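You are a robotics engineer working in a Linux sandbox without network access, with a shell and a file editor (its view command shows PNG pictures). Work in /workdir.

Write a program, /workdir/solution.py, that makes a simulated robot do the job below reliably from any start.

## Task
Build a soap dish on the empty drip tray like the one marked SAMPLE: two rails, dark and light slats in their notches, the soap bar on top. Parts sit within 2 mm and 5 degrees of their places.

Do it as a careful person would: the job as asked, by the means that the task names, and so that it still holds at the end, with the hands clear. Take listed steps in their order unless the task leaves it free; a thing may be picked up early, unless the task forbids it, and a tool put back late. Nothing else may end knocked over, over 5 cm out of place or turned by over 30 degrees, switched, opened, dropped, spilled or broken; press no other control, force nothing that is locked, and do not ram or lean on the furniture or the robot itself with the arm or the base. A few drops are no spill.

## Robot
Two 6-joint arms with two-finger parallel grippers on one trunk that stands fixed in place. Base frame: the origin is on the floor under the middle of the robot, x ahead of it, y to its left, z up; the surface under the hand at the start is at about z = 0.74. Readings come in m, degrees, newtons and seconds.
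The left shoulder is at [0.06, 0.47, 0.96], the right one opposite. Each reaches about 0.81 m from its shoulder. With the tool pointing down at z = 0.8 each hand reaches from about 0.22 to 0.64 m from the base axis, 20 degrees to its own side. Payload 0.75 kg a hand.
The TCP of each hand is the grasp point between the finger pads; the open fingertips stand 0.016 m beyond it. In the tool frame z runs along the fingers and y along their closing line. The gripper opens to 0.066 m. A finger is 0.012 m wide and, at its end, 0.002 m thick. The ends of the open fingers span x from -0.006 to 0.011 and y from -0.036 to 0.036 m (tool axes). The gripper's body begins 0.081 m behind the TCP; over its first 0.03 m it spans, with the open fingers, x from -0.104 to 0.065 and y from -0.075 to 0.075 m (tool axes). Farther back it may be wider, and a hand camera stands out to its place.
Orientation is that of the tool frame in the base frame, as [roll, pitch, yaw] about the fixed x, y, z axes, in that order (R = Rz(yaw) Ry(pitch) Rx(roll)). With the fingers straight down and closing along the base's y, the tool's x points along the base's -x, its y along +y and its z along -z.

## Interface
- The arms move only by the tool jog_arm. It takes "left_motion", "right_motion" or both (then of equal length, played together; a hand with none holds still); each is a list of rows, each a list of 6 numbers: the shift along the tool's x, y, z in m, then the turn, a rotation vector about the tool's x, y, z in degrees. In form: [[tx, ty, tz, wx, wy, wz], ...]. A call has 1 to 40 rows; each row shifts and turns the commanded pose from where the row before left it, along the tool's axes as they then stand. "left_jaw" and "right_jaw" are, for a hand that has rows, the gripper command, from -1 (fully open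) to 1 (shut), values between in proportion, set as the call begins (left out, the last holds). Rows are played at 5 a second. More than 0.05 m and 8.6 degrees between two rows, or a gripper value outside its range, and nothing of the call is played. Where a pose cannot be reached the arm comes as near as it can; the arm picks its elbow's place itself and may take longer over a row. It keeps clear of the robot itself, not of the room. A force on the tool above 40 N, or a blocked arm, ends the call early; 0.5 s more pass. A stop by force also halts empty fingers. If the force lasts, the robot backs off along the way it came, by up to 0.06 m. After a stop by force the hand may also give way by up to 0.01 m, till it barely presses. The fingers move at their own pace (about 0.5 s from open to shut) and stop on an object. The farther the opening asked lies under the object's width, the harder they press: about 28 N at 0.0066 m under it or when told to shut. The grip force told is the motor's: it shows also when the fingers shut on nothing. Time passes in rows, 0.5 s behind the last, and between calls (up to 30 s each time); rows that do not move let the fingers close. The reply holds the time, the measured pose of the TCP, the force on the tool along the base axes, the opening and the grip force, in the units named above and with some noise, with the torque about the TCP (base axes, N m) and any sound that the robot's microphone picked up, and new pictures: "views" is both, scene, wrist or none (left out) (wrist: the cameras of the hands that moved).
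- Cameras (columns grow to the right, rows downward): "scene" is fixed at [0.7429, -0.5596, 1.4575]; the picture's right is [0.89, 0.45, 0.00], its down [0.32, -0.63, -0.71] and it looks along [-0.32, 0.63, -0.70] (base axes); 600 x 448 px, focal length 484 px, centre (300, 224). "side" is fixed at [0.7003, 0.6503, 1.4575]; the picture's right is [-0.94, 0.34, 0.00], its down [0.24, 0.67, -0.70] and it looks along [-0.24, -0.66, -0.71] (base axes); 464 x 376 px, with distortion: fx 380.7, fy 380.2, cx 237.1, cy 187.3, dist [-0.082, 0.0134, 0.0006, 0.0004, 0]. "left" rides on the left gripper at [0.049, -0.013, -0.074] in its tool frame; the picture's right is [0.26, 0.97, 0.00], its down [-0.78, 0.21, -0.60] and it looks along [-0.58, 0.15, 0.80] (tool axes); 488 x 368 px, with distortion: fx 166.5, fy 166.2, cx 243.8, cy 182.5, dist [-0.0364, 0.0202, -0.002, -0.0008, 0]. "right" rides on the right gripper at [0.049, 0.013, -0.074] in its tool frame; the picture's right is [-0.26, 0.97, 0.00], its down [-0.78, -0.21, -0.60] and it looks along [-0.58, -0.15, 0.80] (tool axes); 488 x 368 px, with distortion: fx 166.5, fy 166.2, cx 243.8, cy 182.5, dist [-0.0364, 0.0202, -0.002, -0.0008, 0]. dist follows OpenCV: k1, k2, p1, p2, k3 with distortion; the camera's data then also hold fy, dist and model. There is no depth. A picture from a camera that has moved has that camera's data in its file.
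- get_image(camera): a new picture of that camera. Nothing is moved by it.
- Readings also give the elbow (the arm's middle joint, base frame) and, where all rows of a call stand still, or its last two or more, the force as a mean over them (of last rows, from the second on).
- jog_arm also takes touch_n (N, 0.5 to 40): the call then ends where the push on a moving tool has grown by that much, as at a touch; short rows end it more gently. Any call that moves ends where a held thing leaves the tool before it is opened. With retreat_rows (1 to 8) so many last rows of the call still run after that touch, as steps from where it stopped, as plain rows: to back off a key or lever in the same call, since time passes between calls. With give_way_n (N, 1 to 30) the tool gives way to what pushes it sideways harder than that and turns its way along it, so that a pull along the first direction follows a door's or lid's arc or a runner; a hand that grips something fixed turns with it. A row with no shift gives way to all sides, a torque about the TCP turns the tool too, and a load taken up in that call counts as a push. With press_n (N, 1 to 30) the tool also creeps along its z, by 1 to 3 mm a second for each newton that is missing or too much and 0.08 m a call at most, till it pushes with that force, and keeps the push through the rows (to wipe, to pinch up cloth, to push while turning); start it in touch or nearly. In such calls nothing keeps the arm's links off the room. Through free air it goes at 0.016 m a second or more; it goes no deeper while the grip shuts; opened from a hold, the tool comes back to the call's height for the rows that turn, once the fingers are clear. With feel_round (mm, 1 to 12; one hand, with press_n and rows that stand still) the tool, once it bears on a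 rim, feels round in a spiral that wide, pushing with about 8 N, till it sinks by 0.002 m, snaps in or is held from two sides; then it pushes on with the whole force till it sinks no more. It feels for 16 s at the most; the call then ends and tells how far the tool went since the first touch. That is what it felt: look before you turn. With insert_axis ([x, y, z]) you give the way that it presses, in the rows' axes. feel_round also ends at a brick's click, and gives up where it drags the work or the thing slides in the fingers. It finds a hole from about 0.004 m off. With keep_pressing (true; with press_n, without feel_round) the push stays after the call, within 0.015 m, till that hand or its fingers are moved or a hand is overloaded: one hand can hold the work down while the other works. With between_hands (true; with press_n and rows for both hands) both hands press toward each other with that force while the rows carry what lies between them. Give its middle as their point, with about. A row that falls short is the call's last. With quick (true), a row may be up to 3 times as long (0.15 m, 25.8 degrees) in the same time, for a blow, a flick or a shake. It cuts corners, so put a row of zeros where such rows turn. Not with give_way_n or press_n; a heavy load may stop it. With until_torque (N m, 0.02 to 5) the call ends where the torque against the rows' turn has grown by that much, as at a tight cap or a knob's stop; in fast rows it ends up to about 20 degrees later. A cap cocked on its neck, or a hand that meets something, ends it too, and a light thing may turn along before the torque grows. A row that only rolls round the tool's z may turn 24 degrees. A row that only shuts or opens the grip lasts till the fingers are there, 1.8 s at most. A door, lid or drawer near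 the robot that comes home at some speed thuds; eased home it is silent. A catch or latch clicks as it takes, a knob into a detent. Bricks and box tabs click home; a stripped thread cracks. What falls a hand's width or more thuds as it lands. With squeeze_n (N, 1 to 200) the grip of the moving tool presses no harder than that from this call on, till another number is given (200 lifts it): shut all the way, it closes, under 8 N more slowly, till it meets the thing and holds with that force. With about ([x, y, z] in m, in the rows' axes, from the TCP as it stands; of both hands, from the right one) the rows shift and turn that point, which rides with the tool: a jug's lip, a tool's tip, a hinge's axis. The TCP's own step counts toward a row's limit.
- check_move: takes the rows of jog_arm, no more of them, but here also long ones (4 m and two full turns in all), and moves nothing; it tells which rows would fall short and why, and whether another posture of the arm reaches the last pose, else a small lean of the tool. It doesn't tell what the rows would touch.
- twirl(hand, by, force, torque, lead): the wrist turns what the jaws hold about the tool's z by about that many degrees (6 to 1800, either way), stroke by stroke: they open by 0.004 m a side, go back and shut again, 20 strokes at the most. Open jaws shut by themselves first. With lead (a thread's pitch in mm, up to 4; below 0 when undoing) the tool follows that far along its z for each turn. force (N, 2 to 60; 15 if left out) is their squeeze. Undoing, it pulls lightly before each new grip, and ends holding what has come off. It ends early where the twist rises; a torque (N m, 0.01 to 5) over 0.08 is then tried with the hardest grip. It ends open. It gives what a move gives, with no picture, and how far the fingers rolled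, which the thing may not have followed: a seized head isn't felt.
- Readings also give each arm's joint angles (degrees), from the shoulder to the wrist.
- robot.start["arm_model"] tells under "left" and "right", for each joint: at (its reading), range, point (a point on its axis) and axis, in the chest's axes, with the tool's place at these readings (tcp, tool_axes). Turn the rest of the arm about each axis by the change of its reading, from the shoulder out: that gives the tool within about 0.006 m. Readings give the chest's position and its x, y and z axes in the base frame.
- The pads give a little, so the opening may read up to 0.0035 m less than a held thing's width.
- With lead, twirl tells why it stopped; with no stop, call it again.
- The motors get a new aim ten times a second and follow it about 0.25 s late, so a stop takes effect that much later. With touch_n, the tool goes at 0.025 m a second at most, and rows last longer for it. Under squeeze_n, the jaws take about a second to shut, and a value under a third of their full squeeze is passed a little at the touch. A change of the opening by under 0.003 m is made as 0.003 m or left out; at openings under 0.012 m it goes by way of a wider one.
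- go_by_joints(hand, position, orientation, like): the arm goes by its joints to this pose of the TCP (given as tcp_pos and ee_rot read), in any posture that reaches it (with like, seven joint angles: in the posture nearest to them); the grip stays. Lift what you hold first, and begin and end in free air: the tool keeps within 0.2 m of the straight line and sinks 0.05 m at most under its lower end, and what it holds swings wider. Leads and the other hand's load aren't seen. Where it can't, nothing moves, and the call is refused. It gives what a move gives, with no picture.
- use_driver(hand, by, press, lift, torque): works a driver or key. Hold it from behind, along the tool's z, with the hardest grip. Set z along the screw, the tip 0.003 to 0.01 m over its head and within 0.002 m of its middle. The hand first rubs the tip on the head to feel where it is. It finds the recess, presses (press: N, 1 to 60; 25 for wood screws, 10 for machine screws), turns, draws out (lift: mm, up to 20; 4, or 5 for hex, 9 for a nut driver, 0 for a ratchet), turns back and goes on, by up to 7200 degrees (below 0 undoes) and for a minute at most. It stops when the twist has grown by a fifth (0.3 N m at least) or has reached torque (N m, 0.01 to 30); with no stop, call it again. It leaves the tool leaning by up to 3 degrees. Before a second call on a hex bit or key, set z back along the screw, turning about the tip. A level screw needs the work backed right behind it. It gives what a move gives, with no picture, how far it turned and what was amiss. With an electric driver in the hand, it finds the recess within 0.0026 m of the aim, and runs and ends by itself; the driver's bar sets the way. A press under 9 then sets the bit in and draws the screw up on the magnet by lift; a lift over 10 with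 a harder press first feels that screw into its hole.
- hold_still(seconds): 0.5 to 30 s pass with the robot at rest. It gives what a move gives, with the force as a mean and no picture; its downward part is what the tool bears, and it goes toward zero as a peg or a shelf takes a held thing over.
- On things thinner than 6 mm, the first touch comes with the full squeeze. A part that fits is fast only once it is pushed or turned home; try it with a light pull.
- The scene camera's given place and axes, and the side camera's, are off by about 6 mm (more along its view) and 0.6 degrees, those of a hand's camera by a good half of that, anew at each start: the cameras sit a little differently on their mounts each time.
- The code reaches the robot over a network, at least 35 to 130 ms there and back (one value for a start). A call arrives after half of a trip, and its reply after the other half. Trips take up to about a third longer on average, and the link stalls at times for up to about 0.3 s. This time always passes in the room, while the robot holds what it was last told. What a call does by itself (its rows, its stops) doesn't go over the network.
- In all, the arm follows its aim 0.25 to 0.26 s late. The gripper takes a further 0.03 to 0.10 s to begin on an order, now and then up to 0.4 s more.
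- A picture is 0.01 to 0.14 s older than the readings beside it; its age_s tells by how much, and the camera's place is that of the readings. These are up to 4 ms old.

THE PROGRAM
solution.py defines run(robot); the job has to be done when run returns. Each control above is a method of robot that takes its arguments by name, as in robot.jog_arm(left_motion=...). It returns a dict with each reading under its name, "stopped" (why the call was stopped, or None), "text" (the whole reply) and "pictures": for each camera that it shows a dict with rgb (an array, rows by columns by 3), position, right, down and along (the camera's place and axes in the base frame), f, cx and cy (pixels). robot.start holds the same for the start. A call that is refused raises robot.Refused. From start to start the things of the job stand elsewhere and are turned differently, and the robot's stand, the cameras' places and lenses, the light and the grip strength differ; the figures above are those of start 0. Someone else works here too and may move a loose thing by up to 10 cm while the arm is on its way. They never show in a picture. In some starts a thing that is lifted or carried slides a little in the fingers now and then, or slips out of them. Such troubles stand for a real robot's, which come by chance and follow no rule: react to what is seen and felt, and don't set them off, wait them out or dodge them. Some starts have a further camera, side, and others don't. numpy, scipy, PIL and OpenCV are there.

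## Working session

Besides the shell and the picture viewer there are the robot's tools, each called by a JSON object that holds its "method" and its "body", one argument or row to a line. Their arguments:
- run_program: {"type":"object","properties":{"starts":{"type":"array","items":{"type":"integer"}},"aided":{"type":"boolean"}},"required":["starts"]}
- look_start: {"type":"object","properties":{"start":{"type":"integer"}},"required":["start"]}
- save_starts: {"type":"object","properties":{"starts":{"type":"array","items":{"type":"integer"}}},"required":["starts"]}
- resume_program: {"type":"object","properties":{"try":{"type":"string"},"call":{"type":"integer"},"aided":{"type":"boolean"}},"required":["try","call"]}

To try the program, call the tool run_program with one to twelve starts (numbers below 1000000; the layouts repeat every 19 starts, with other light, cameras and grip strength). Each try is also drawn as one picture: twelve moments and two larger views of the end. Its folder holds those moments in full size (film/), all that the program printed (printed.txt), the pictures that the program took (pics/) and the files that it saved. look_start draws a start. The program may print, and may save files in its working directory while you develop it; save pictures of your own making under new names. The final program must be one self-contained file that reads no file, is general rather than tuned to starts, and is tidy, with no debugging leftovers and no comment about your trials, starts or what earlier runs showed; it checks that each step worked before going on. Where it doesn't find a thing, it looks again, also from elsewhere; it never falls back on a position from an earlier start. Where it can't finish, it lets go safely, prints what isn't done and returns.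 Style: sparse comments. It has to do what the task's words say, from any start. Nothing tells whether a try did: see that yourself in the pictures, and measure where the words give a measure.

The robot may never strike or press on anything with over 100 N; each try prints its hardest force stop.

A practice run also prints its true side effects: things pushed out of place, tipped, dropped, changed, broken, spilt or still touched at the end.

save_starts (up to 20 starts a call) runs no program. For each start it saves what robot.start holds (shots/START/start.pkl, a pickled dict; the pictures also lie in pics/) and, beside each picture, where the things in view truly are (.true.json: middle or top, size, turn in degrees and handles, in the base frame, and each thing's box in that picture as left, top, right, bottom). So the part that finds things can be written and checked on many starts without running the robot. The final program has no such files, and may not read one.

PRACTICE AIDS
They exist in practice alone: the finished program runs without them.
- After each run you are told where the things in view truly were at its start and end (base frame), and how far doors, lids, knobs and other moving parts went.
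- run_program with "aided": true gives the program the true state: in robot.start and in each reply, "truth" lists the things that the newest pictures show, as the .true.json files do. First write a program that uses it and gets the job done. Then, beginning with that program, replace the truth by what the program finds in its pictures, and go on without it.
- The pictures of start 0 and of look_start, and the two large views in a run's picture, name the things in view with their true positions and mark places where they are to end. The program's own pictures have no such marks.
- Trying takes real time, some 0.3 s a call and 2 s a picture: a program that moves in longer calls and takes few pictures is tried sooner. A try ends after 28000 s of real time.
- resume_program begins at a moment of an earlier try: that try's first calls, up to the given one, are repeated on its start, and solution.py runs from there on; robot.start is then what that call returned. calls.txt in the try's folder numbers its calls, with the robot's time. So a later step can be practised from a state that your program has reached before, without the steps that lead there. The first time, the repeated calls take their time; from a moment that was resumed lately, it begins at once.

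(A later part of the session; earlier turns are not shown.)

```bash
cd /workdir && wc -l src/*.py dev/*.py && cat src/a_geom.py src/b_vis.py
```

```text
   171 src/a_geom.py
   263 src/b_vis.py
   147 src/c_arm.py
   109 src/d_plan.py
   164 src/e_find.py
   321 src/f_job.py
     9 dev/an12.py
    28 dev/an3.py
    11 dev/an3b.py
    22 dev/cal1.py
     8 dev/cal1b.py
    32 dev/cal2.py
    20 dev/cal3.py
    34 dev/cal4.py
    18 dev/common.py
    19 dev/e1.py
    27 dev/e2.py
    15 dev/e3.py
    23 dev/e4.py
    33 dev/e5.py
    19 dev/e6.py
    14 dev/e7.py
    30 dev/fing.py
    44 dev/fing2.py
    44 dev/geo.py
    36 dev/geo2.py
    18 dev/geo3.py
    23 dev/k0.py
    73 dev/lib0.py
    17 dev/mk.py
    14 dev/mont.py
    22 dev/plan_test.py
    11 dev/plot.py
    13 dev/show.py
    12 dev/t1.py
    15 dev/t2.py
    14 dev/t3.py
    25 dev/t4.py
    17 dev/t5.py
    14 dev/t6.py
    20 dev/t7.py
    28 dev/t8.py
    71 dev/tr.py
    83 dev/vis0.py
    15 dev/vw.py
    15 dev/x1.py
    29 dev/x2.py
    23 dev/x3.py
    16 dev/x4.py
    20 dev/z.py
  2269 total
"""Builds the soap dish on the drip tray: two rails, five slats and the soap bar."""
from collections import namedtuple
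from functools import cached_property
from itertools import islice, product

import cv2
import numpy as np
from scipy.optimize import least_squares
from scipy.spatial.transform import Rotation

MM = 1e-3
DEG = np.pi / 180
TABLE = 0.74


# ---------------------------------------------------------------- poses

def rot(axis, angle):
    c, s = np.cos(angle), np.sin(angle)
    return np.array({"x": [[1, 0, 0], [0, c, -s], [0, s, c]], "y": [[c, 0, s], [0, 1, 0], [-s, 0, c]],
                     "z": [[c, -s, 0], [s, c, 0], [0, 0, 1]]}[axis])


def frame(R=np.eye(3), p=(0, 0, 0)):
    T = np.eye(4)
    T[:3, :3], T[:3, 3] = R, p
    return T


def shift(x=0.0, y=0.0, z=0.0):
    return frame(p=(x, y, z))


def turn(axis, angle):
    return frame(rot(axis, angle))


def inv(T):
    return frame(T[:3, :3].T, -T[:3, :3].T @ T[:3, 3])


def apply(T, points):
    return np.asarray(points) @ T[:3, :3].T + T[:3, 3]


def exp(v):
    return frame(cv2.Rodrigues(np.array(v[3:6], float))[0], v[:3])


def log(T):
    return np.r_[T[:3, 3], Rotation.from_matrix(T[:3, :3]).as_rotvec()]


def exp_many(V):
    T = np.tile(np.eye(4), (len(V), 1, 1))
    T[:, :3, :3], T[:, :3, 3] = Rotation.from_rotvec(V[:, 3:]).as_matrix(), V[:, :3]
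    return T


def on_table(x, y, yaw, height=0.0):
    return frame(rot("z", yaw), (x, y, TABLE + height))


def heading(T):
    return np.arctan2(T[1, 0], T[0, 0])


def wrap(angle, period=2 * np.pi):
    return (angle + period / 2) % period - period / 2


def spread(x, y, z, rx, ry, rz):
    """Standard deviations of a pose, from millimetres and degrees."""
    return np.r_[np.array([x, y, z]) * MM, np.array([rx, ry, rz]) * DEG]


# ---------------------------------------------------------------- shapes

class Shape:
    """A box with box-shaped cuts, centred on its origin, x along its length (given in mm)."""

    def __init__(self, size, cuts=()):
        self.half = np.array(size) * MM / 2
        cuts = np.clip(np.array(cuts, float).reshape(-1, 2, 3) * MM, -self.half, self.half)
        grid = [np.unique(np.r_[-self.half[a], self.half[a], cuts[:, :, a].ravel()]) for a in range(3)]
        mids = np.stack(np.meshgrid(*[(g[1:] + g[:-1]) / 2 for g in grid], indexing="ij"), -1)
        solid = np.ones(mids.shape[:3], bool)
        for lo, hi in cuts:
            solid &= ~((mids > lo) & (mids < hi)).all(-1)
        self.boxes = np.array([[[grid[a][i[a] + k] for a in range(3)] for k in (0, 1)]
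                               for i in np.argwhere(solid)])
        edges = []
        for a in range(3):
            b, c = (a + 1) % 3, (a + 2) % 3
            cells = np.pad(solid, 1).transpose(a, b, c)
            for j, k in np.ndindex(len(grid[b]), len(grid[c])):
                around = cells[:, j:j + 2, k:k + 2].reshape(-1, 4)
                code = around @ [1, 2, 4, 8] * (around.sum(1) % 2)
                breaks = np.flatnonzero(np.diff(code))
                for i0, i1 in zip(breaks[:-1], breaks[1:]):
                    if code[i1]:
                        edge = np.zeros((2, 3))
                        edge[:, a], edge[:, b], edge[:, c] = grid[a][[i0, i1]], grid[b][j], grid[c][k]
                        edges.append(edge)
        self.edges = np.array(edges)
        self.corners = self.half * (np.array(list(np.ndindex(2, 2, 2))) * 2 - 1)


RAIL_OFFSET = 27 * MM
NOTCH_PITCH = 26 * MM
NOTCH_DEPTH = 5 * MM
GROOVE_DEPTH = 8 * MM
TRAY = Shape((148, 96, 16), [[(-64.8, 21.35, 0), (64.8, 32.65, 9)], [(-64.8, -32.65, 0), (64.8, -21.35, 9)],
                             [(-64.8, -16.2, 0), (64.8, 16.2, 9)]])
SURROUND = Shape((176, 124, 7), [[(-74.6, -48.6, -9), (74.6, 48.6, 9)]])
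SURROUND_AT = shift(z=-4.5 * MM)
RAIL = Shape((128, 10, 20), [[(26 * k - 6.1, -9, 5), (26 * k + 6.1, 9, 11)] for k in range(-2, 3)])
SLAT = Shape((88, 11, 18), [[(27 * k - 5.7, -9, -10), (27 * k + 5.7, 9, -4)] for k in (-1, 1)])
SOAP = Shape((78, 54, 24))
SHAPES = {"rail": RAIL, "dark": SLAT, "light": SLAT, "soap": SOAP}
FLOOR = TRAY.half[2] - GROOVE_DEPTH
SLAT_BOTTOM = FLOOR + 2 * RAIL.half[2] - 2 * NOTCH_DEPTH
Seat = namedtuple("Seat", "kind pose")


def stages(pattern):
    """The places in the tray's frame, in the order of the work."""
    rails = [Seat("rail", shift(0, k * RAIL_OFFSET, FLOOR + RAIL.half[2])) for k in (-1, 1)]
    slats = [Seat(kind, shift((k - 2) * NOTCH_PITCH, 0, SLAT_BOTTOM + SLAT.half[2]) @ turn("z", np.pi / 2))
             for k, kind in enumerate(pattern)]
    return rails, slats, [Seat("soap", shift(z=SLAT_BOTTOM + 2 * SLAT.half[2] + SOAP.half[2]))]


# ---------------------------------------------------------------- arm kinematics

SIDE = {"left": 1.0, "right": -1.0}
ELBOW = np.array([0.0595, 0.0, 0.3])
UPPER, BEND = np.linalg.norm(ELBOW), np.arctan2(ELBOW[0], ELBOW[2])
FORE, TOOL = 0.3, 0.1998
Q_MIN = np.array([-20, -40, 20, -110, 12, -170]) * DEG
Q_MAX = np.array([110, 68.5, 160, 110, 120, 170]) * DEG


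def shoulder(side):
    return np.array([0.06, 0.47 * side, 0.96])


def links(side, q):
    """The elbow, the wrist and the tool's pose at joint angles q."""
    R = rot("z", -side * q[0]) @ rot("y", q[1])
    elbow = shoulder(side) + R @ ELBOW
    R = R @ rot("y", q[2])
    wrist = elbow + R[:, 2] * FORE
    R = R @ rot("z", -side * q[3]) @ rot("y", q[4]) @ rot("z", -side * q[5])
    return elbow, wrist, frame(R, wrist + R[:, 2] * TOOL)


def forward(side, q):
    return links(side, q)[2]


def solve(side, T):
    """Joint angles for a tool pose, with the elbow up; beyond the arm's length the elbow comes out straight."""
    w = T[:3, 3] - T[:3, 2] * TOOL - shoulder(side)
    c = np.clip((w @ w - UPPER ** 2 - FORE ** 2) / (2 * UPPER * FORE), -1, 1)
    b = np.arccos(c)
    waist = np.arctan2(w[1], w[0])
    lift = np.arctan2(np.hypot(w[0], w[1]), w[2]) - np.arctan2(FORE * np.sin(b), UPPER + FORE * c) - BEND
    M = (rot("z", waist) @ rot("y", lift + b + BEND)).T @ T[:3, :3]
    return np.array([-side * waist, lift, b + BEND, -side * np.arctan2(M[1, 2], M[0, 2]),
                     np.arccos(np.clip(M[2, 2], -1, 1)), -side * np.arctan2(M[2, 1], -M[2, 0])])


# ---------------------------------------------------------------- vision

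Fit = namedtuple("Fit", "pose agree information")
COLOURS = {"table": ((0, 0, 0), (0.11, 0.025, 0.04)), "rail": ((-0.1, 0.06, 0.04), (0.25, 0.03, 0.07)),
           "dark": ((-0.6, 0.05, -0.11), (0.2, 0.04, 0.07)), "light": ((0.27, -0.045, -0.03), (0.11, 0.025, 0.06)),
           "soap": ((0.2, -0.33, -0.14), (0.5, 0.13, 0.08)), "teal": ((-0.2, -0.4, -0.38), (0.6, 0.08, 0.1)),
           "bottle": ((-1.1, 0.29, 0.13), (0.3, 0.09, 0.2))}
TABLE_POINTS = np.array(list(product(np.arange(0.28, 0.8, 0.015), np.arange(-0.28, 0.33, 0.015), [TABLE])))


class View:
    """One picture. `pose` (camera to base) starts as given and is refined by whoever knows better."""

    def __init__(self, picture):
        u, _, vt = np.linalg.svd(np.array([picture["right"], picture["down"], picture["along"]]).T)
        self.given = frame(u @ vt, picture["position"])
        self.pose = self.given
        self.rgb = np.asarray(picture["rgb"])
        self.size = np.array(self.rgb.shape[1::-1])
        self.f = np.array([picture["f"], picture.get("fy", picture["f"])])
        self.c = np.array([picture["cx"], picture["cy"]])
        self.k = np.array(picture.get("dist", np.zeros(5)), float)
        self.image = np.sqrt(self.rgb.astype(np.float32) + 4) * 16
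        self.blocked = np.zeros(self.rgb.shape[:2], np.uint8)
        self.tensors = {}

    def pixels(self, P):
        """Projects points given in the camera's frame."""
        z = np.maximum(P[..., 2], 1e-3)
        x, y, k = P[..., 0] / z, P[..., 1] / z, self.k
        r = np.minimum(x * x + y * y, 4.0)
        g = 1 + r * (k[0] + r * (k[1] + r * k[4]))
        return np.stack([x * g + 2 * k[2] * x * y + k[3] * (r + 2 * x * x),
                         y * g + k[2] * (r + 2 * y * y) + 2 * k[3] * x * y], -1) * self.f + self.c

    def project(self, points):
        return self.pixels(apply(inv(self.pose), points))

    def index(self, uv):
        i = np.clip(np.rint(uv), 0, self.size - 1).astype(int)
        return i[..., 1], i[..., 0]

    def shows(self, uv):
        return ((uv > 3) & (uv < self.size - 4)).all(-1) & (self.blocked[self.index(uv)] == 0)

    def block(self, points, margin=3):
        """Marks the convex hull of points (camera frame) as hidden behind the robot."""
        points = points[points[:, 2] > 2 * MM]
        if len(points) > 2:
            hull = cv2.convexHull(np.clip(self.pixels(points), -3000, 3000).astype(np.int32))
            cv2.fillConvexPoly(self.blocked, hull, 1)
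            cv2.polylines(self.blocked, [hull], True, 1, 2 * margin + 1)

    @cached_property
    def tone(self):
        """Brightness, red over green and green over blue (as logarithms), each against the table nearby."""
        colours = np.log(cv2.GaussianBlur(self.rgb.astype(np.float32), (0, 0), 0.8) + 8)
        tone = colours @ np.array([[1 / 3, 1, 0], [1 / 3, -1, 1], [1 / 3, 0, -1]], np.float32)
        uv = self.project(TABLE_POINTS)
        seen = self.shows(uv)
        tone -= np.median(tone[self.index(uv[seen])] if seen.any() else tone.reshape(-1, 3), axis=0)
        small, ground = tone[::4, ::4], 0
        for width in ((0.3, 0.04, 0.07), (0.15, 0.03, 0.05)):
            weight = np.exp(-0.5 * (((small - ground) / width) ** 2).sum(2))[..., None]
            ground = cv2.GaussianBlur(small * weight, (0, 0), 6) / (cv2.GaussianBlur(weight, (0, 0), 6)[..., None] + 1e-3)
        return tone - cv2.resize(ground, tuple(self.size)).astype(np.float32)

    def likeness(self, colour):
        """From 0 to 1, for each pixel."""
        middle, width = COLOURS[colour]
        return np.exp(-0.5 * (np.maximum(abs(self.tone - middle) / width - 0.5, 0) ** 2).sum(2)).astype(np.float32)

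    def cover(self, image, points, poses):
        """For each pose, the mean of the image over those points that are in sight."""
        T = inv(self.pose) @ poses
        uv = self.pixels(points @ np.swapaxes(T[:, :3, :3], 1, 2) + T[:, None, :3, 3])
        seen = self.shows(uv)
        return (image[self.index(uv)] * seen).sum(1) / np.maximum(seen.sum(1), 0.6 * len(points) + 1e-6)

    def edginess(self, uv, normal, blur):
        """From -1 to 1: how much the picture at uv looks like an edge with that normal."""
        if blur not in self.tensors:
            soft = cv2.GaussianBlur(self.image, (0, 0), blur)
            gx, gy = (cv2.Sobel(soft, -1, *d) * (blur / 8) for d in ((1, 0), (0, 1)))
            self.tensors[blur] = np.stack([(gx * gx).sum(2), (gx * gy).sum(2), (gy * gy).sum(2)], -1)
        J = self.tensors[blur][self.index(uv)]
        nx, ny = normal[..., 0], normal[..., 1]
        square = J[..., 0] * nx * nx + 2 * J[..., 1] * nx * ny + J[..., 2] * ny * ny
        across, along = np.sqrt(np.abs(square)), np.sqrt(np.abs(J[..., 0] + J[..., 2] - square))
        return (across - along) / (across + along + 3.0) * self.shows(uv)

    def find_edges(self, uv, normal, reach):
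        """For each point, the offset along its normal to the likeliest edge, and that edge's contrast."""
        s = np.arange(-2 * reach - 2, 2 * reach + 2.01, 0.5)
        along = np.arange(-2.0, 2.1)[:, None] * (normal[:, ::-1] * [1, -1])[:, None, None]
        grid = (uv[:, None, None] + s[:, None, None] * normal[:, None, None] + along).astype(np.float32)
        profile = cv2.remap(self.image, grid.reshape(len(uv), -1, 2), None, cv2.INTER_CUBIC,
                            borderMode=cv2.BORDER_REPLICATE).reshape(len(uv), len(s), 5, 3).mean(2)
        g, s = np.linalg.norm(profile[:, 3:] - profile[:, :-3], axis=2), (s[3:] + s[:-3]) / 2
        peaks = (g[:, 1:-1] >= g[:, :-2]) & (g[:, 1:-1] > g[:, 2:])
        merit = peaks * np.minimum(g[:, 1:-1], 25) * np.exp(-0.5 * (s[1:-1] / reach) ** 2)
        i, k = np.arange(len(uv)), merit.argmax(1) + 1
        a, b, c = g[i, k - 1], g[i, k], g[i, k + 1]
        offset = s[k] + np.clip(0.25 * (a - c) / np.minimum(a - 2 * b + c, -1e-6), -0.5, 0.5)
        return offset, b * (merit.max(1) > 0)


def hidden(points, eye, boxes):
    ray = eye - points
    ray /= np.linalg.norm(ray, axis=1, keepdims=True)
    t = (boxes - points[:, None, None]) / np.where(abs(ray) < 1e-9, 1e-9, ray)[:, None, None]
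    return (t.max(2).min(2) > np.maximum(t.min(2).max(2), 0) + 2e-5).any(1)


def normals(view, T, points, ways):
    """Pixels and picture normals of edge points; T, or a stack of them, leads into the camera's frame."""
    R, p = np.swapaxes(T[..., :3, :3], -1, -2), T[..., None, :3, 3]
    uv = view.pixels(points @ R + p)
    d = view.pixels((points + ways * 1e-4) @ R + p) - uv
    return uv, d[..., ::-1] * [-1, 1] / (np.linalg.norm(d, axis=-1, keepdims=True) + 1e-12)


def edge_points(view, edges, T, step):
    ends = apply(T, edges)
    depth = np.maximum(ends[..., 2], 5 * MM)
    length = np.linalg.norm(np.diff(ends[..., :2] / depth[..., None], axis=1)[:, 0], axis=1) * view.f[0]
    count = np.clip(length / step, length > 3.5, 60).astype(int) * (ends[..., 2].min(1) > 5 * MM)
    which = np.repeat(np.arange(len(edges)), count)
    u = (np.arange(len(which)) - np.repeat(np.cumsum(count) - count, count) + 0.5) / count[which]
    u = u * depth[which, 0] / (u * depth[which, 0] + (1 - u) * depth[which, 1])
    span = edges[which, 1] - edges[which, 0]
    return edges[which, 0] + u[:, None] * span, span / np.linalg.norm(span, axis=1, keepdims=True)


def visible(view, shape, pose, others=(), step=4):
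    """Points and directions along the edges of a shape that the view shows; others may hide them."""
    T = inv(view.pose) @ pose
    points, ways = edge_points(view, shape.edges, T, step)
    keep = view.shows(view.pixels(apply(T, points)))
    points, ways = points[keep], ways[keep]
    for other, at in [(shape, pose), *others]:
        keep = ~hidden(apply(inv(at) @ pose, points), apply(inv(at), view.pose[:3, 3]), other.boxes)
        points, ways = points[keep], ways[keep]
    return points, ways


def match(view, T, points, ways, reach):
    """Finds each model edge point in the picture: target pixels, normals and weights."""
    uv, normal = normals(view, T, points, ways)
    offset, contrast = view.find_edges(uv, normal, reach)
    gap = uv[:, None] - uv
    across = abs((gap * normal).sum(2))
    crowded = ((across > 0.3) & (across < 2.5) & ((gap ** 2).sum(2) < 16)).any(1)
    weight = np.clip((contrast - 1.5) / 10, 0, 1) * np.where(crowded, 0.3, 1.0)
    return uv + normal * offset[:, None], normal, weight


def scores(views, shape, pose, candidates, others=(), blur=1.5, step=7):
    """Mean edge agreement of candidate poses that lie near `pose`."""
    total, count = np.zeros(len(candidates)), 0
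    for view in views:
        points, ways = visible(view, shape, pose, others, step)
        for k in range(0, len(candidates) if len(points) else 0, 500):
            uv, normal = normals(view, inv(view.pose) @ candidates[k:k + 500], points, ways)
            total[k:k + 500] += view.edginess(uv, normal, blur).sum(1)
        count += len(points)
    return total / max(count, 15)


def climb(merit, pose, sigma, pivot, tries):
    """Random search with shrinking steps; sigma is the pose's spread in the axes of pose @ pivot."""
    rng = np.random.default_rng(0)
    pool = np.zeros((1, 6))
    for scale, blur, count in ((1.0, 2.5, tries), (0.3, 2.0, tries // 2), (0.12, 1.2, tries // 3), (0.05, 1.2, tries // 3)):
        steps = np.vstack([pool, pool[np.arange(count) % len(pool)] + rng.normal(size=(count, 6)) * sigma * scale])
        poses = pose @ pivot @ exp_many(steps) @ inv(pivot)
        order = np.argsort(0.004 * ((steps / sigma) ** 2).sum(1) - merit(poses, blur))
        pool = steps[order[:12]]
    return poses[order[0]]


def search(views, shape, pose, sigma, others=(), pivot=np.eye(4), tries=1500):
    return climb(lambda poses, blur: scores(views, shape, poses[0], poses, others, blur), pose, sigma, pivot, tries)


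def refine(views, shape, pose, prior, sigma, others=(), pivot=np.eye(4), reaches=(2.0, 1.5, 1.0, 1.0)):
    """Fits the edges to a fraction of a pixel; `agree` is the share of edge points that were found."""
    x = log(inv(prior @ pivot) @ pose @ pivot)
    agree, information = 0.0, np.zeros((6, 6))

    def at(x):
        return prior @ pivot @ exp(x) @ inv(pivot)

    for reach in reaches:
        seen = []
        for view in views:
            points, ways = visible(view, shape, at(x), others)
            if len(points) > 3:
                seen.append((view, points, *match(view, inv(view.pose) @ at(x), points, ways, reach)))
        if not seen:
            break

        def misses(x):
            return np.concatenate([((v.project(apply(at(x), p)) - uv) * n).sum(1) for v, p, uv, n, _ in seen])

        weight = np.concatenate([s[4] for s in seen])
        r = misses(x)
        J = np.stack([(misses(x + d) - r) / 1e-5 for d in np.eye(6) * 1e-5], 1)
        step = np.zeros(6)
        for _ in range(6):
            w = weight / (1 + ((r + J @ step) / (0.45 * reach)) ** 2) / (1.2 * reach) ** 2
            information = J.T * w @ J
            step = -np.linalg.solve(information + np.diag(sigma ** -2.0), J.T @ (w * r) + x / sigma ** 2)
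        x = x + step
        agree = ((abs(r + J @ step) < 0.8) & (weight > 0.05)).sum() / max(len(r), 15)
    return Fit(at(x), agree, information)


def locate(views, shape, guess, sigma, others=(), pivot=np.eye(4), tries=1500):
    return refine(views, shape, search(views, shape, guess, sigma, others, pivot, tries), guess, sigma, others, pivot)


# One finger in the tool's frame, y counted from its pad: three sharp edges and three convex lumps.
FINGER_EDGES = MM * np.array([[(10.08, 0.19, 16.63), (2.48, 0.0, 16.3)], [(-1.62, 0.26, 15.05), (-22.83, 6.08, -44.0)],
                              [(8.79, 2.62, 15.85), (13.79, 12.41, -8.2)]])
FINGER_LUMPS = [MM * np.array(lump) for lump in (
    [(10, 0, 16.6), (9, 2.6, 16), (-1, 0, 16), (-1, 2.6, 16), (-27, 7, -55), (-27, 26, -55), (20, 5, -38), (20, 25, -38)],
    [(x, y, z) for x, z in ((20, -37), (25.5, -40), (28, -46), (27, -55), (20, -60)) for y in (6, 28)],
    [(x, y, z) for x in (-25, 0, 21) for y in (7, 20, 36) for z in (-56, -68)])]


def both_fingers(points, gap):
    one = points + [0, gap / 2, 0]
    return np.concatenate([one, one * [1, -1, 1]])


def block_fingers(view, mount, gap):
    for lump in FINGER_LUMPS:
        for points in np.split(both_fingers(lump, gap), 2):
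            view.block(apply(inv(mount), points))


def find_mount(view, given, gap):
    """Where the hand camera truly sits on the tool, from the outline of the open fingers."""
    edges = both_fingers(FINGER_EDGES, gap)
    points, ways = edge_points(view, edges, inv(given), 3)
    rng, x = np.random.default_rng(0), np.zeros(6)
    for scale, blur in ((4.5, 2.5), (1.0, 1.5), (0.3, 1.2)):
        steps = x + np.c_[rng.normal(size=(3000, 3)) * scale * MM, np.zeros((3000, 3))]
        uv, normal = normals(view, np.linalg.inv(exp_many(steps) @ given), points, ways)
        x = steps[view.edginess(uv, normal, blur).sum(1).argmax()]
    for reach in (2.0, 1.2, 1.0):
        uv, normal, weight = match(view, inv(exp(x) @ given), points, ways, reach)

        def misses(x):
            r = ((view.pixels(apply(inv(exp(x) @ given), points)) - uv) * normal).sum(1)
            return np.r_[r * weight, x / spread(6, 6, 6, 0.2, 0.2, 0.2)]

        fit = least_squares(misses, x, loss="soft_l1", f_scale=0.3 * reach, x_scale=MM)
        x = fit.x
    return exp(x) @ given, np.mean((abs(fit.fun[:-6]) < 0.6) & (weight > 0.3))
```

```bash
cd /workdir && cat src/c_arm.py src/d_plan.py
```

```text
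# ---------------------------------------------------------------- hands

class Trouble(Exception):
    """A step did not work out."""


OPEN = 66 * MM
# The readings' errors: six joint offsets, then the shift and turn of the arm's base against the tray.
ERROR_SPREAD = np.r_[np.array([1.0, 0.3, 0.3, 2.5, 1.5, 3.0]) * DEG, np.array([6, 6, 2]) * MM, 0.6 * DEG]
ERROR_DRIFT = np.r_[np.array([0.02, 0.02, 0.02, 0.08, 0.08, 0.08]) * DEG, np.array([0.3, 0.3, 0.15]) * MM, 0.01 * DEG]
# How far each joint's command has to lead it: against gravity, and against friction in the way that it goes.
SAG = np.array([0.0, -1.1, 0.35, 0.0, -0.45, 0.0]) * DEG
FRICTION = np.array([0.13, 1.3, 0.38, 0.12, 0.16, 0.15]) * DEG
REVERSAL = np.array([0.02, 0.08, 0.15, 0.05, 0.1, 0.1]) * DEG


def reachable(q):
    return bool((q >= Q_MIN).all() and (q <= Q_MAX).all())


def between(a, b, share):
    """The pose that far along the straight way from a to b."""
    return a @ exp(log(inv(a) @ b) * share)


class Hand:
    """One arm, moved in true poses: the errors of its readings are learnt from pictures of the tray."""

    def __init__(self, robot, name):
        self.robot, self.name, self.side = robot, name, SIDE[name]
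        self.error, self.doubt = np.zeros(10), np.diag(ERROR_SPREAD ** 2)
        self.take(robot.start)
        self.aim = self.read
        self.mount = inv(self.read) @ View(robot.start["pictures"][name]).given
        self.trim = np.zeros((2, 6))
        self.hold = None

    def take(self, reply):
        reading = {key[len(self.name) + 1:]: value for key, value in reply.items() if key.startswith(self.name)}
        self.read = frame(Rotation.from_euler("xyz", reading["ee_rot"], degrees=True).as_matrix(), reading["tcp_pos"])
        self.q = solve(self.side, self.read)
        self.gap = reading["finger_gap"]
        self.force = np.array(reading.get("mean force", reading["ft_force"]))

    def base(self, error):
        return shift(*shoulder(self.side)) @ frame(rot("z", error[9]), error[6:9]) @ shift(*-shoulder(self.side))

    def pose_at(self, q, error=None):
        error = self.error if error is None else error
        return self.base(error) @ forward(self.side, q + error[:6])

    @property
    def pose(self):
        return self.pose_at(self.q)

    def joints(self, pose):
        q = solve(self.side, inv(self.base(self.error)) @ pose) - self.error[:6]
        return np.r_[q[:5], wrap(q[5])]

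    def play(self, aims, opening=None, rest=1, step=0.04, **options):
        """Leads the commanded pose through aims, given as the arm reads them."""
        rows = []
        for aim in aims:
            way = log(inv(self.aim) @ aim)
            count = int(max(np.linalg.norm(way[:3]) / step, np.linalg.norm(way[3:]) / (8.4 * DEG))) + 1
            stops = [between(self.aim, aim, k / count) for k in range(count + 1)]
            rows += [(log(inv(a) @ b) / [1, 1, 1, DEG, DEG, DEG]).tolist() for a, b in zip(stops, stops[1:])]
            self.aim = aim
        rows += [[0.0] * 6] * rest
        if opening is not None:
            options[self.name + "_jaw"] = float(np.clip(1 - 2 * opening / OPEN, -1, 1))
        for k in range(0, len(rows), 40):
            reply = self.robot.jog_arm(**{self.name + "_motion": rows[k:k + 40]}, **options)
            self.take(reply)
            if reply["stopped"] or "short by" in reply["text"]:
                self.aim = self.read
                raise Trouble(f"the {self.name} arm was stopped: {reply['stopped'] or reply['text'][:300]}")
        return reply

    def follow(self, path, opening=None, rest=1):
        """Moves through joint angles, each joint led by its friction in the way that it goes."""
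        way, furthest, aims = np.where(path[0] > self.q, 1, -1), self.q, []
        for q in [self.q, *path]:
            way = np.where((q - furthest) * way < -REVERSAL, -way, way)
            furthest = np.maximum(furthest * way, q * way) * way
            aims.append(forward(self.side, q + self.lag(q, way)))
        self.play(aims, opening, rest)
        trace("lag", self, path, way, aims)
        return way

    def lag(self, q, way):
        return SAG + FRICTION * way + self.trim[(way + 1) // 2, range(6)]

    def go(self, *poses, opening=None, step=4 * MM, rest=1):
        """Moves straight from pose to pose; one that lies inside a thing presses on it."""
        path = []
        for start, pose in zip((self.pose, *poses), poses):
            way = log(inv(start) @ pose)
            count = int(max(np.linalg.norm(way[:3]) / step, np.linalg.norm(way[3:]) / (5 * DEG))) + 1
            path += [self.joints(between(start, pose, k / count)) for k in range(1, count + 1)]
        return self.follow(path, opening, rest)

    def settle(self, pose, within=None, tries=5, step=4 * MM):
        """Goes to a pose in free air, again till it is within these distances along the tool's level axes."""
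        for _ in range(tries):
            way = self.go(pose, step=step)
            miss = self.joints(pose) - self.q
            self.trim += np.clip(miss, -DEG, DEG) * np.where([way < 0, way > 0], 0.35, 0.1)
            level = turn("z", np.arctan2(-pose[0, 1], pose[1, 1]))
            if within is None or (abs(apply(inv(level), self.pose[:3, 3] - pose[:3, 3])) < np.array(within) * MM).all():
                break

    def relax(self):
        """Takes the push out of the arm, so that it stays put when the fingers open."""
        up = np.ones(6, int)
        self.play([forward(self.side, self.q + (self.lag(self.q, up) + self.lag(self.q, -up)) / 2)])

    def grip(self, opening, rest=3, **options):
        self.play([], opening, rest, **options)

    def look(self):
        return self.place(View(self.play([], views="wrist")["pictures"][self.name]))

    def place(self, view):
        view.pose = self.pose @ self.mount
        view.blocked[:] = 0
        block_fingers(view, self.mount, self.gap)
        return view

    def learn(self, view, fit, truth, slack):
        """A Kalman update from a thing that was fitted in the view and whose pose is known but for the slack."""
        seen = self.mount @ inv(view.pose) @ fit.pose
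        noise = 2 * np.linalg.inv(fit.information + np.eye(6)) + np.diag(slack ** 2)
        doubt, error = self.doubt + np.diag(ERROR_DRIFT ** 2), self.error

        def miss(error):
            return log(inv(self.pose_at(self.q, error) @ seen) @ truth)

        for _ in range(3):
            J = np.stack([(miss(error + d) - miss(error)) / 1e-6 for d in np.eye(10) * 1e-6], 1)
            gain = doubt @ J.T @ np.linalg.inv(J @ doubt @ J.T + noise)
            error = self.error - gain @ (miss(error) + J @ (self.error - error))
        self.error, self.doubt = error, (np.eye(10) - gain @ J) @ doubt
        view.pose = self.pose @ self.mount
        return self.pose @ seen


# ---------------------------------------------------------------- room for the hand

def cloud(corners, spacing):
    """Points on the lines between all the corners of a convex lump (mm)."""
    corners = np.array(corners, float)
    points = np.concatenate([np.linspace(a, b, int(np.linalg.norm(b - a) / spacing) + 2)
                             for k, a in enumerate(corners) for b in corners[:k]])
    return points[np.unique(np.round(points / spacing), axis=0, return_index=True)[1]] * MM


def brick(xs, ys, zs):
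    return [(x, y, z) for x in xs for y in ys for z in zs]


FINGER = np.concatenate([MM * np.array(brick((-1, 10), (0, 2.6), (16.5,))), cloud(FINGER_LUMPS[0] / MM, 7),
                         cloud(brick((-25, 27), (7, 36), (-68, -45)), 18)])
PALM = np.concatenate([cloud(brick((-25, 25), (-75, 75), (-111, -81)), 20), cloud(brick((35, 65), (-25, 25), (-95, -65)), 20),
                       cloud(brick((-30, 30), (-35, 35), (-215, -111)), 30),
                       cloud([(x, y, z) for y in (-22, 22) for x, z in ((-103, -95), (-63, -113), (-112, -117))], 12)])
TIP = np.array([4.5, 0, 16.5]) * MM
Box = namedtuple("Box", "half pose")
STAND = [Box(np.array([0.3, 0.7, 0.03]), shift(-0.11, 0, 0.81)), Box(np.array([0.1, 0.06, 0.5]), shift(-0.02, 0, 1.2)),
         *(Box(np.array([0.1, 0.1, 0.1]), shift(0.06, y, 0.92)) for y in (-0.47, 0.47))]


def hand_points(opening):
    return np.concatenate([both_fingers(FINGER, opening), PALM])


def clearance(points, poses, boxes):
    """The least distance between the boxes and points that ride along the poses."""
    points = np.concatenate([apply(pose, points) for pose in poses])
    least = 1.0
    for half, pose in boxes:
        out = np.maximum(abs((points - pose[:3, 3]) @ pose[:3, :3]) - half, 0)
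        least = min(least, np.sqrt((out * out).sum(1).min()))
    return least


def raised(pose, height):
    return shift(z=height) @ pose


def facing(way, lean):
    """The tool's axes, leaning toward a heading with the hand camera ahead."""
    return turn("z", way) @ turn("y", -lean) @ turn("x", np.pi)


def grasp(shape, along, depth, lean, roll=0.0):
    """The tool in a part's frame, the fingertips that far along it and that far under its top."""
    return shift(along, 0, shape.half[2] - depth) @ turn("x", roll) @ facing(0, lean) @ shift(*-TIP)


def tipped(shape, roll):
    """Tips a part over its lower long edge."""
    edge = shape.half * [0, -np.sign(roll), -1]
    return shift(*edge) @ turn("x", roll) @ shift(*-edge)


def ends(pose):
    return pose, pose @ turn("z", np.pi)


def swing(side, start, goal, laps):
    """Poses that take the wrist round the shoulder and turn the tool about the vertical."""
    ends, leans = [], []
    for pose in (start, goal):
        w = pose[:3, 3] - pose[:3, 2] * TOOL - shoulder(side)
        yaw = np.arctan2(pose[1, 1], pose[0, 1])
        ends.append(np.array([np.hypot(w[0], w[1]), np.arctan2(w[1], w[0]), w[2], yaw]))
        leans.append(turn("z", -yaw) @ frame(pose[:3, :3]))
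    change = ends[1] - ends[0]
    change[3] = wrap(change[3]) + 2 * np.pi * laps
    bend = np.linalg.norm(log(inv(leans[0]) @ leans[1])[3:])
    count = int(max((abs(change) / [0.035, 4 * DEG, 0.035, 7.5 * DEG]).max(), bend / (6 * DEG))) + 2
    poses = []
    for share in np.arange(1, count + 1) / count:
        radius, azimuth, z, yaw = ends[0] + change * share
        wrist = shoulder(side) + [radius * np.cos(azimuth), radius * np.sin(azimuth), z]
        poses.append(shift(*wrist) @ turn("z", yaw) @ between(*leans, share) @ shift(z=TOOL))
    return poses


def column(pose, height):
    count = int(abs(height) / 0.025) + 1
    return [raised(pose, height * k / count) for k in range(count + 1)]


def route(hand, goal, points, boxes):
    """Joint angles along the lowest clear way to the goal: up, round and down."""
    start = hand.pose
    for level in TABLE + np.array([0.05, 0.075, 0.1, 0.13, 0.17, 0.22]):
        up, down = (column(pose, max(level - pose[2, 3], 0)) for pose in (start, goal))
        for laps in (0, 1, -1):
            across = swing(hand.side, up[-1], down[-1], laps)
            path = np.array([hand.joints(pose) for pose in up[1:] + across + down[-2::-1]])
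            low, high = np.minimum(Q_MIN, hand.q) - DEG, np.maximum(Q_MAX, hand.q) + DEG
            if (path >= low).all() and (path <= high).all() and abs(np.diff(path, axis=0)).max() < 30 * DEG:
                if clearance(points, across, boxes) > 14 * MM:
                    return path
    up, down = (column(pose, max(TABLE + 0.24 - pose[2, 3], 0)) for pose in (start, goal))
    up, down = ([q for q in map(hand.joints, poses) if q[2] > Q_MIN[2] - DEG] for poses in (up, down))
    count = int(abs(down[-1] - up[-1]).max() / (4 * DEG)) + 2
    across = np.linspace(up[-1], down[-1], count)
    if clearance(points, [hand.pose_at(q) for q in across], boxes) < 14 * MM:
        raise Trouble(f"the {hand.name} arm has no clear way")
    return np.array(up[1:] + list(across[1:]) + down[-2::-1])
```

```bash
cd /workdir && cat src/e_find.py
```

```text
# ---------------------------------------------------------------- finding things

CELL = 3 * MM
GRID = np.stack(np.meshgrid(np.arange(0.2, 0.98, CELL), np.arange(-0.48, 0.46, CELL), indexing="ij"), -1)
SAMPLE_BLOCK = 32 * MM
Sighting = namedtuple("Sighting", "merit kind pose")


def outline(half_x, half_y, z, count=8):
    """Points round a level rectangle."""
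    u = np.arange(count) * 2 / count - 1
    ring = np.concatenate([np.c_[u, -np.ones(count)], np.c_[np.ones(count), u]])
    return np.c_[np.vstack([ring, -ring]) * [half_x, half_y], np.full(4 * count, z)]


def lattice(half, counts):
    return np.array(list(product(*(np.linspace(-h, h, n) for h, n in zip(half, counts)))))


def peaks(view, image, height, half, rim, count):
    """Level poses at which the image fills a rectangle at that height, and not the rim (from, to) round it."""
    uv = view.project(np.dstack([GRID, np.full(GRID.shape[:2], TABLE + height)]))
    top = (image[view.index(uv)] * view.shows(uv)).astype(np.float32)
    span = np.arange(-36, 37) * CELL
    x, y = np.meshgrid(span, span, indexing="ij")
    yaws, maps = np.arange(0, 180, 7.5) * DEG, []
    for yaw in yaws:
        out = np.maximum(abs(x * np.cos(yaw) + y * np.sin(yaw)) - half[0], abs(y * np.cos(yaw) - x * np.sin(yaw)) - half[1])
        inner, outer = out <= 0, (out > rim[0]) & (out < rim[1])
        maps.append(cv2.filter2D(top, -1, inner / inner.sum() - outer / outer.sum()))
    best, which = np.max(maps, 0), np.argmax(maps, 0)
    cells = np.argwhere((best >= cv2.dilate(best, np.ones((11, 11)))) & (best > 0.2))
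    cells = sorted(map(tuple, cells), key=lambda cell: -best[cell])[:count]
    return [on_table(*GRID[cell], yaws[which[cell]]) for cell in cells]


def tray_merit(view, poses):
    """Teal inside the tray's outline and none round it, in a frame that is not table."""
    teal, thing = np.clip((-view.tone @ [0, 1, 0.5] - 0.36) / 0.14, 0, 1), 1 - view.likeness("table")
    inside, frame_top, table = (np.vstack([outline(*(TRAY.half[:2] + k * MM), z * MM) for k, z in rings]) for rings in (
        ((-1.5, 8), (-4, 8), (-12, 8), (-30, 8)), ((2, 8), (4, 4), (9, -1)), ((20, -6), (26, -8))))
    return (3 * (view.cover(teal, inside, poses) - view.cover(teal, frame_top, poses))
            + view.cover(thing, frame_top, poses) - view.cover(thing, table, poses))


def fit_tray(view, guess, sigma, others=(), pivot=np.eye(4), tries=3000):
    rough = climb(lambda poses, blur: tray_merit(view, poses), guess, sigma, pivot, tries)
    others = [(SURROUND, rough @ SURROUND_AT), *others]
    close = search([view], TRAY, rough, np.minimum(sigma, spread(2, 2, 3, 1.5, 1.5, 1)), others)
    return refine([view], TRAY, close, guess, 2 * sigma, others, pivot)


def find_tray(view):
    """The empty tray's pose on the table, as a fit."""
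    tint = np.clip((-view.tone @ [0, 1, 0.5] - 0.25) / 0.2, 0, 1)
    fits = [fit_tray(view, raised(pose, TRAY.half[2]), spread(6, 6, 0.1, 0.1, 0.1, 4), tries=900)
            for pose in peaks(view, tint, 2 * TRAY.half[2], TRAY.half, (18 * MM, 30 * MM), 3)]
    return max(fits, key=lambda fit: fit.agree * tray_merit(view, fit.pose[None])[0], default=None)


def colour_of(view, shape, pose):
    """The mean tone of the face that lies uppermost."""
    up = pose[2, :3].round()
    uv = view.project(apply(pose, lattice(shape.half * (0.85, 0.5, 0.5) * (up == 0), (15, 3, 3)) + up * shape.half))
    seen = view.shows(uv)
    return view.tone[view.index(uv[seen])].mean(0) if seen.any() else np.full(3, 9.0)


def kind_of(view, shape, pose):
    """The kind of part with that shape whose colour is nearest, and how far off it is."""
    colour = colour_of(view, shape, pose)
    return min((np.linalg.norm((colour - COLOURS[kind][0]) / COLOURS[kind][1]), kind) for kind in SHAPES if SHAPES[kind] is shape)[::-1]


def part_merit(view, shape, pose, thing, others=()):
    """Judges poses near this one by edges, by a filled outline and by bare table round it."""
    eye = apply(inv(pose), view.pose[:3, 3])
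    pixel = np.linalg.norm(eye) / view.f[0]
    around = np.vstack([outline(*(shape.half[:2] + k * pixel + MM), z * (shape.half[2] + k * pixel + MM), 12)
                        for k, z in product((1.5, 3), (-1, 1))])
    around = around[~hidden(2 * around - eye, eye, np.array([[-shape.half - pixel, shape.half + pixel]]))]
    inside = lattice(shape.half - 0.7 * pixel, (12, 2, 3))
    ends = abs(around[:, 0]) > shape.half[0]

    def merit(poses, blur):
        rim = 0.7 * view.cover(thing, around, poses) + 0.3 * view.cover(thing, around[ends], poses)
        return scores([view], shape, pose, poses, others, min(blur, 1.5), 4) + view.cover(thing, inside, poses) - rim
    return merit


def sight(view, shape, guess, sigma, thing, tries=600):
    """Settles a rough pose on what the view shows there; sigma counts along the table."""
    pivot = frame(guess[:3, :3].T @ rot("z", heading(guess)))
    pose = climb(part_merit(view, shape, guess, thing), guess, sigma, pivot, tries)
    fit = refine([view], shape, pose, pose, np.minimum(sigma, spread(2, 1, 9, 9, 9, 1)), pivot=pivot, reaches=(1.0, 1.0))
    kind, off = kind_of(view, shape, fit.pose)
    merit = part_merit(view, shape, fit.pose, thing)(fit.pose[None], 1.0)[0] + 0.4 * fit.agree - 0.25 * max(off - 1.5, 0)
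    return Sighting(merit, kind, fit.pose)


def wooden(view):
    """From 0 to 1: pixels that may belong to a rail or a slat."""
    bright, red, green = np.moveaxis(view.tone, 2, 0)
    apart = np.sqrt((np.where(bright < 0, bright / 0.42, bright / 0.2)) ** 2 + (red / 0.08) ** 2 + (green / 0.15) ** 2)
    return np.clip(1.6 * apart - 0.6, 0, 1) * np.clip((red + 0.5 * green + 0.24) / 0.08, 0, 1)


def soapy(view):
    bright, red, green = np.moveaxis(cv2.blur(view.tone, (3, 3)), 2, 0)
    return np.clip((-red - 0.12) / 0.12, 0, 1) * np.clip((green + 0.32) / 0.08, 0, 1)


def lying(shape, x, y, yaw, quarters=0):
    """A part on the table, rolled over by so many quarter turns."""
    return on_table(x, y, yaw, shape.half[2 - quarters % 2]) @ turn("x", quarters * np.pi / 2)


def find_parts(view, postures=(0,)):
    """All that looks like a rail, a slat or a soap bar on the table."""
    found = []
    for shapes, thing, half, rim, count in (((RAIL, SLAT), wooden(view), (0.04, 0.005), (0.013, 0.025), 24),
                                            ((SOAP,), soapy(view), SOAP.half, (0.012, 0.024), 3)):
        for rough, shape, quarters in product(peaks(view, thing, 0.012, half, rim, count), shapes, postures):
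            if not (shape is SOAP and quarters):
                sigma = spread(16 if shape is RAIL else 7, 4, 0.1, 0.1, 0.1, 6)
                found.append(sight(view, shape, lying(shape, *rough[:2, 3], heading(rough), quarters), sigma, thing))
    return found


def find_sample(view):
    """The sample's tray, found by the soap bar that lies high on it."""
    thing, teal, found = soapy(view), view.likeness("teal"), []
    top = stages(["dark"] * 5)[2][0].pose
    height = SAMPLE_BLOCK + TRAY.half[2] + top[2, 3]
    for rough in peaks(view, thing, height, SOAP.half, (0.012, 0.024), 3):
        merit, _, pose = sight(view, SOAP, raised(rough, height), spread(5, 5, 0.1, 0.1, 0.1, 8), thing)
        tray = pose @ inv(top)
        rim = view.cover(teal, outline(*(TRAY.half[:2] - 5 * MM), TRAY.half[2]), tray[None])[0]
        found += [Sighting(merit + rim, "sample", tray)] if rim > 0.15 else []
    return max(found, key=lambda s: s.merit, default=None)


def slat_tones(view, sample):
    """For each of the sample's slats, the brightness of the ends that show beside the soap."""
    soap, tones = sample @ stages(["dark"] * 5)[2][0].pose, []
    for seat in stages(["dark"] * 5)[1]:
        points = apply(sample @ seat.pose, list(product(np.array([-40, -36, -32, 32, 36, 40]) * MM, (-2 * MM, 0, 2 * MM), [SLAT.half[2]])))
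        points = points[~hidden(apply(inv(soap), points), apply(inv(soap), view.pose[:3, 3]), SOAP.boxes * 1.05)]
        uv = view.project(points)
        tones.append(list(view.tone[view.index(uv[view.shows(uv)])][:, 0]))
    return tones


def find_bottles(view):
    """Upright poses of the tall brown bottles that stand near the work."""
    brown, column = view.likeness("bottle"), 0
    for z in np.arange(5, 70, 10) * MM:
        uv = view.project(np.dstack([GRID, np.full(GRID.shape[:2], TABLE + z)]))
        column = column + brown[view.index(uv)] * view.shows(uv) / 7
    column = cv2.blur(column, (11, 11))
    cells = np.argwhere((column >= cv2.dilate(column, np.ones((31, 31)))) & (column > 0.42))
    return [Sighting(column[i, j], "bottle", on_table(*GRID[i, j], 0, 0.05)) for i, j in cells]
```

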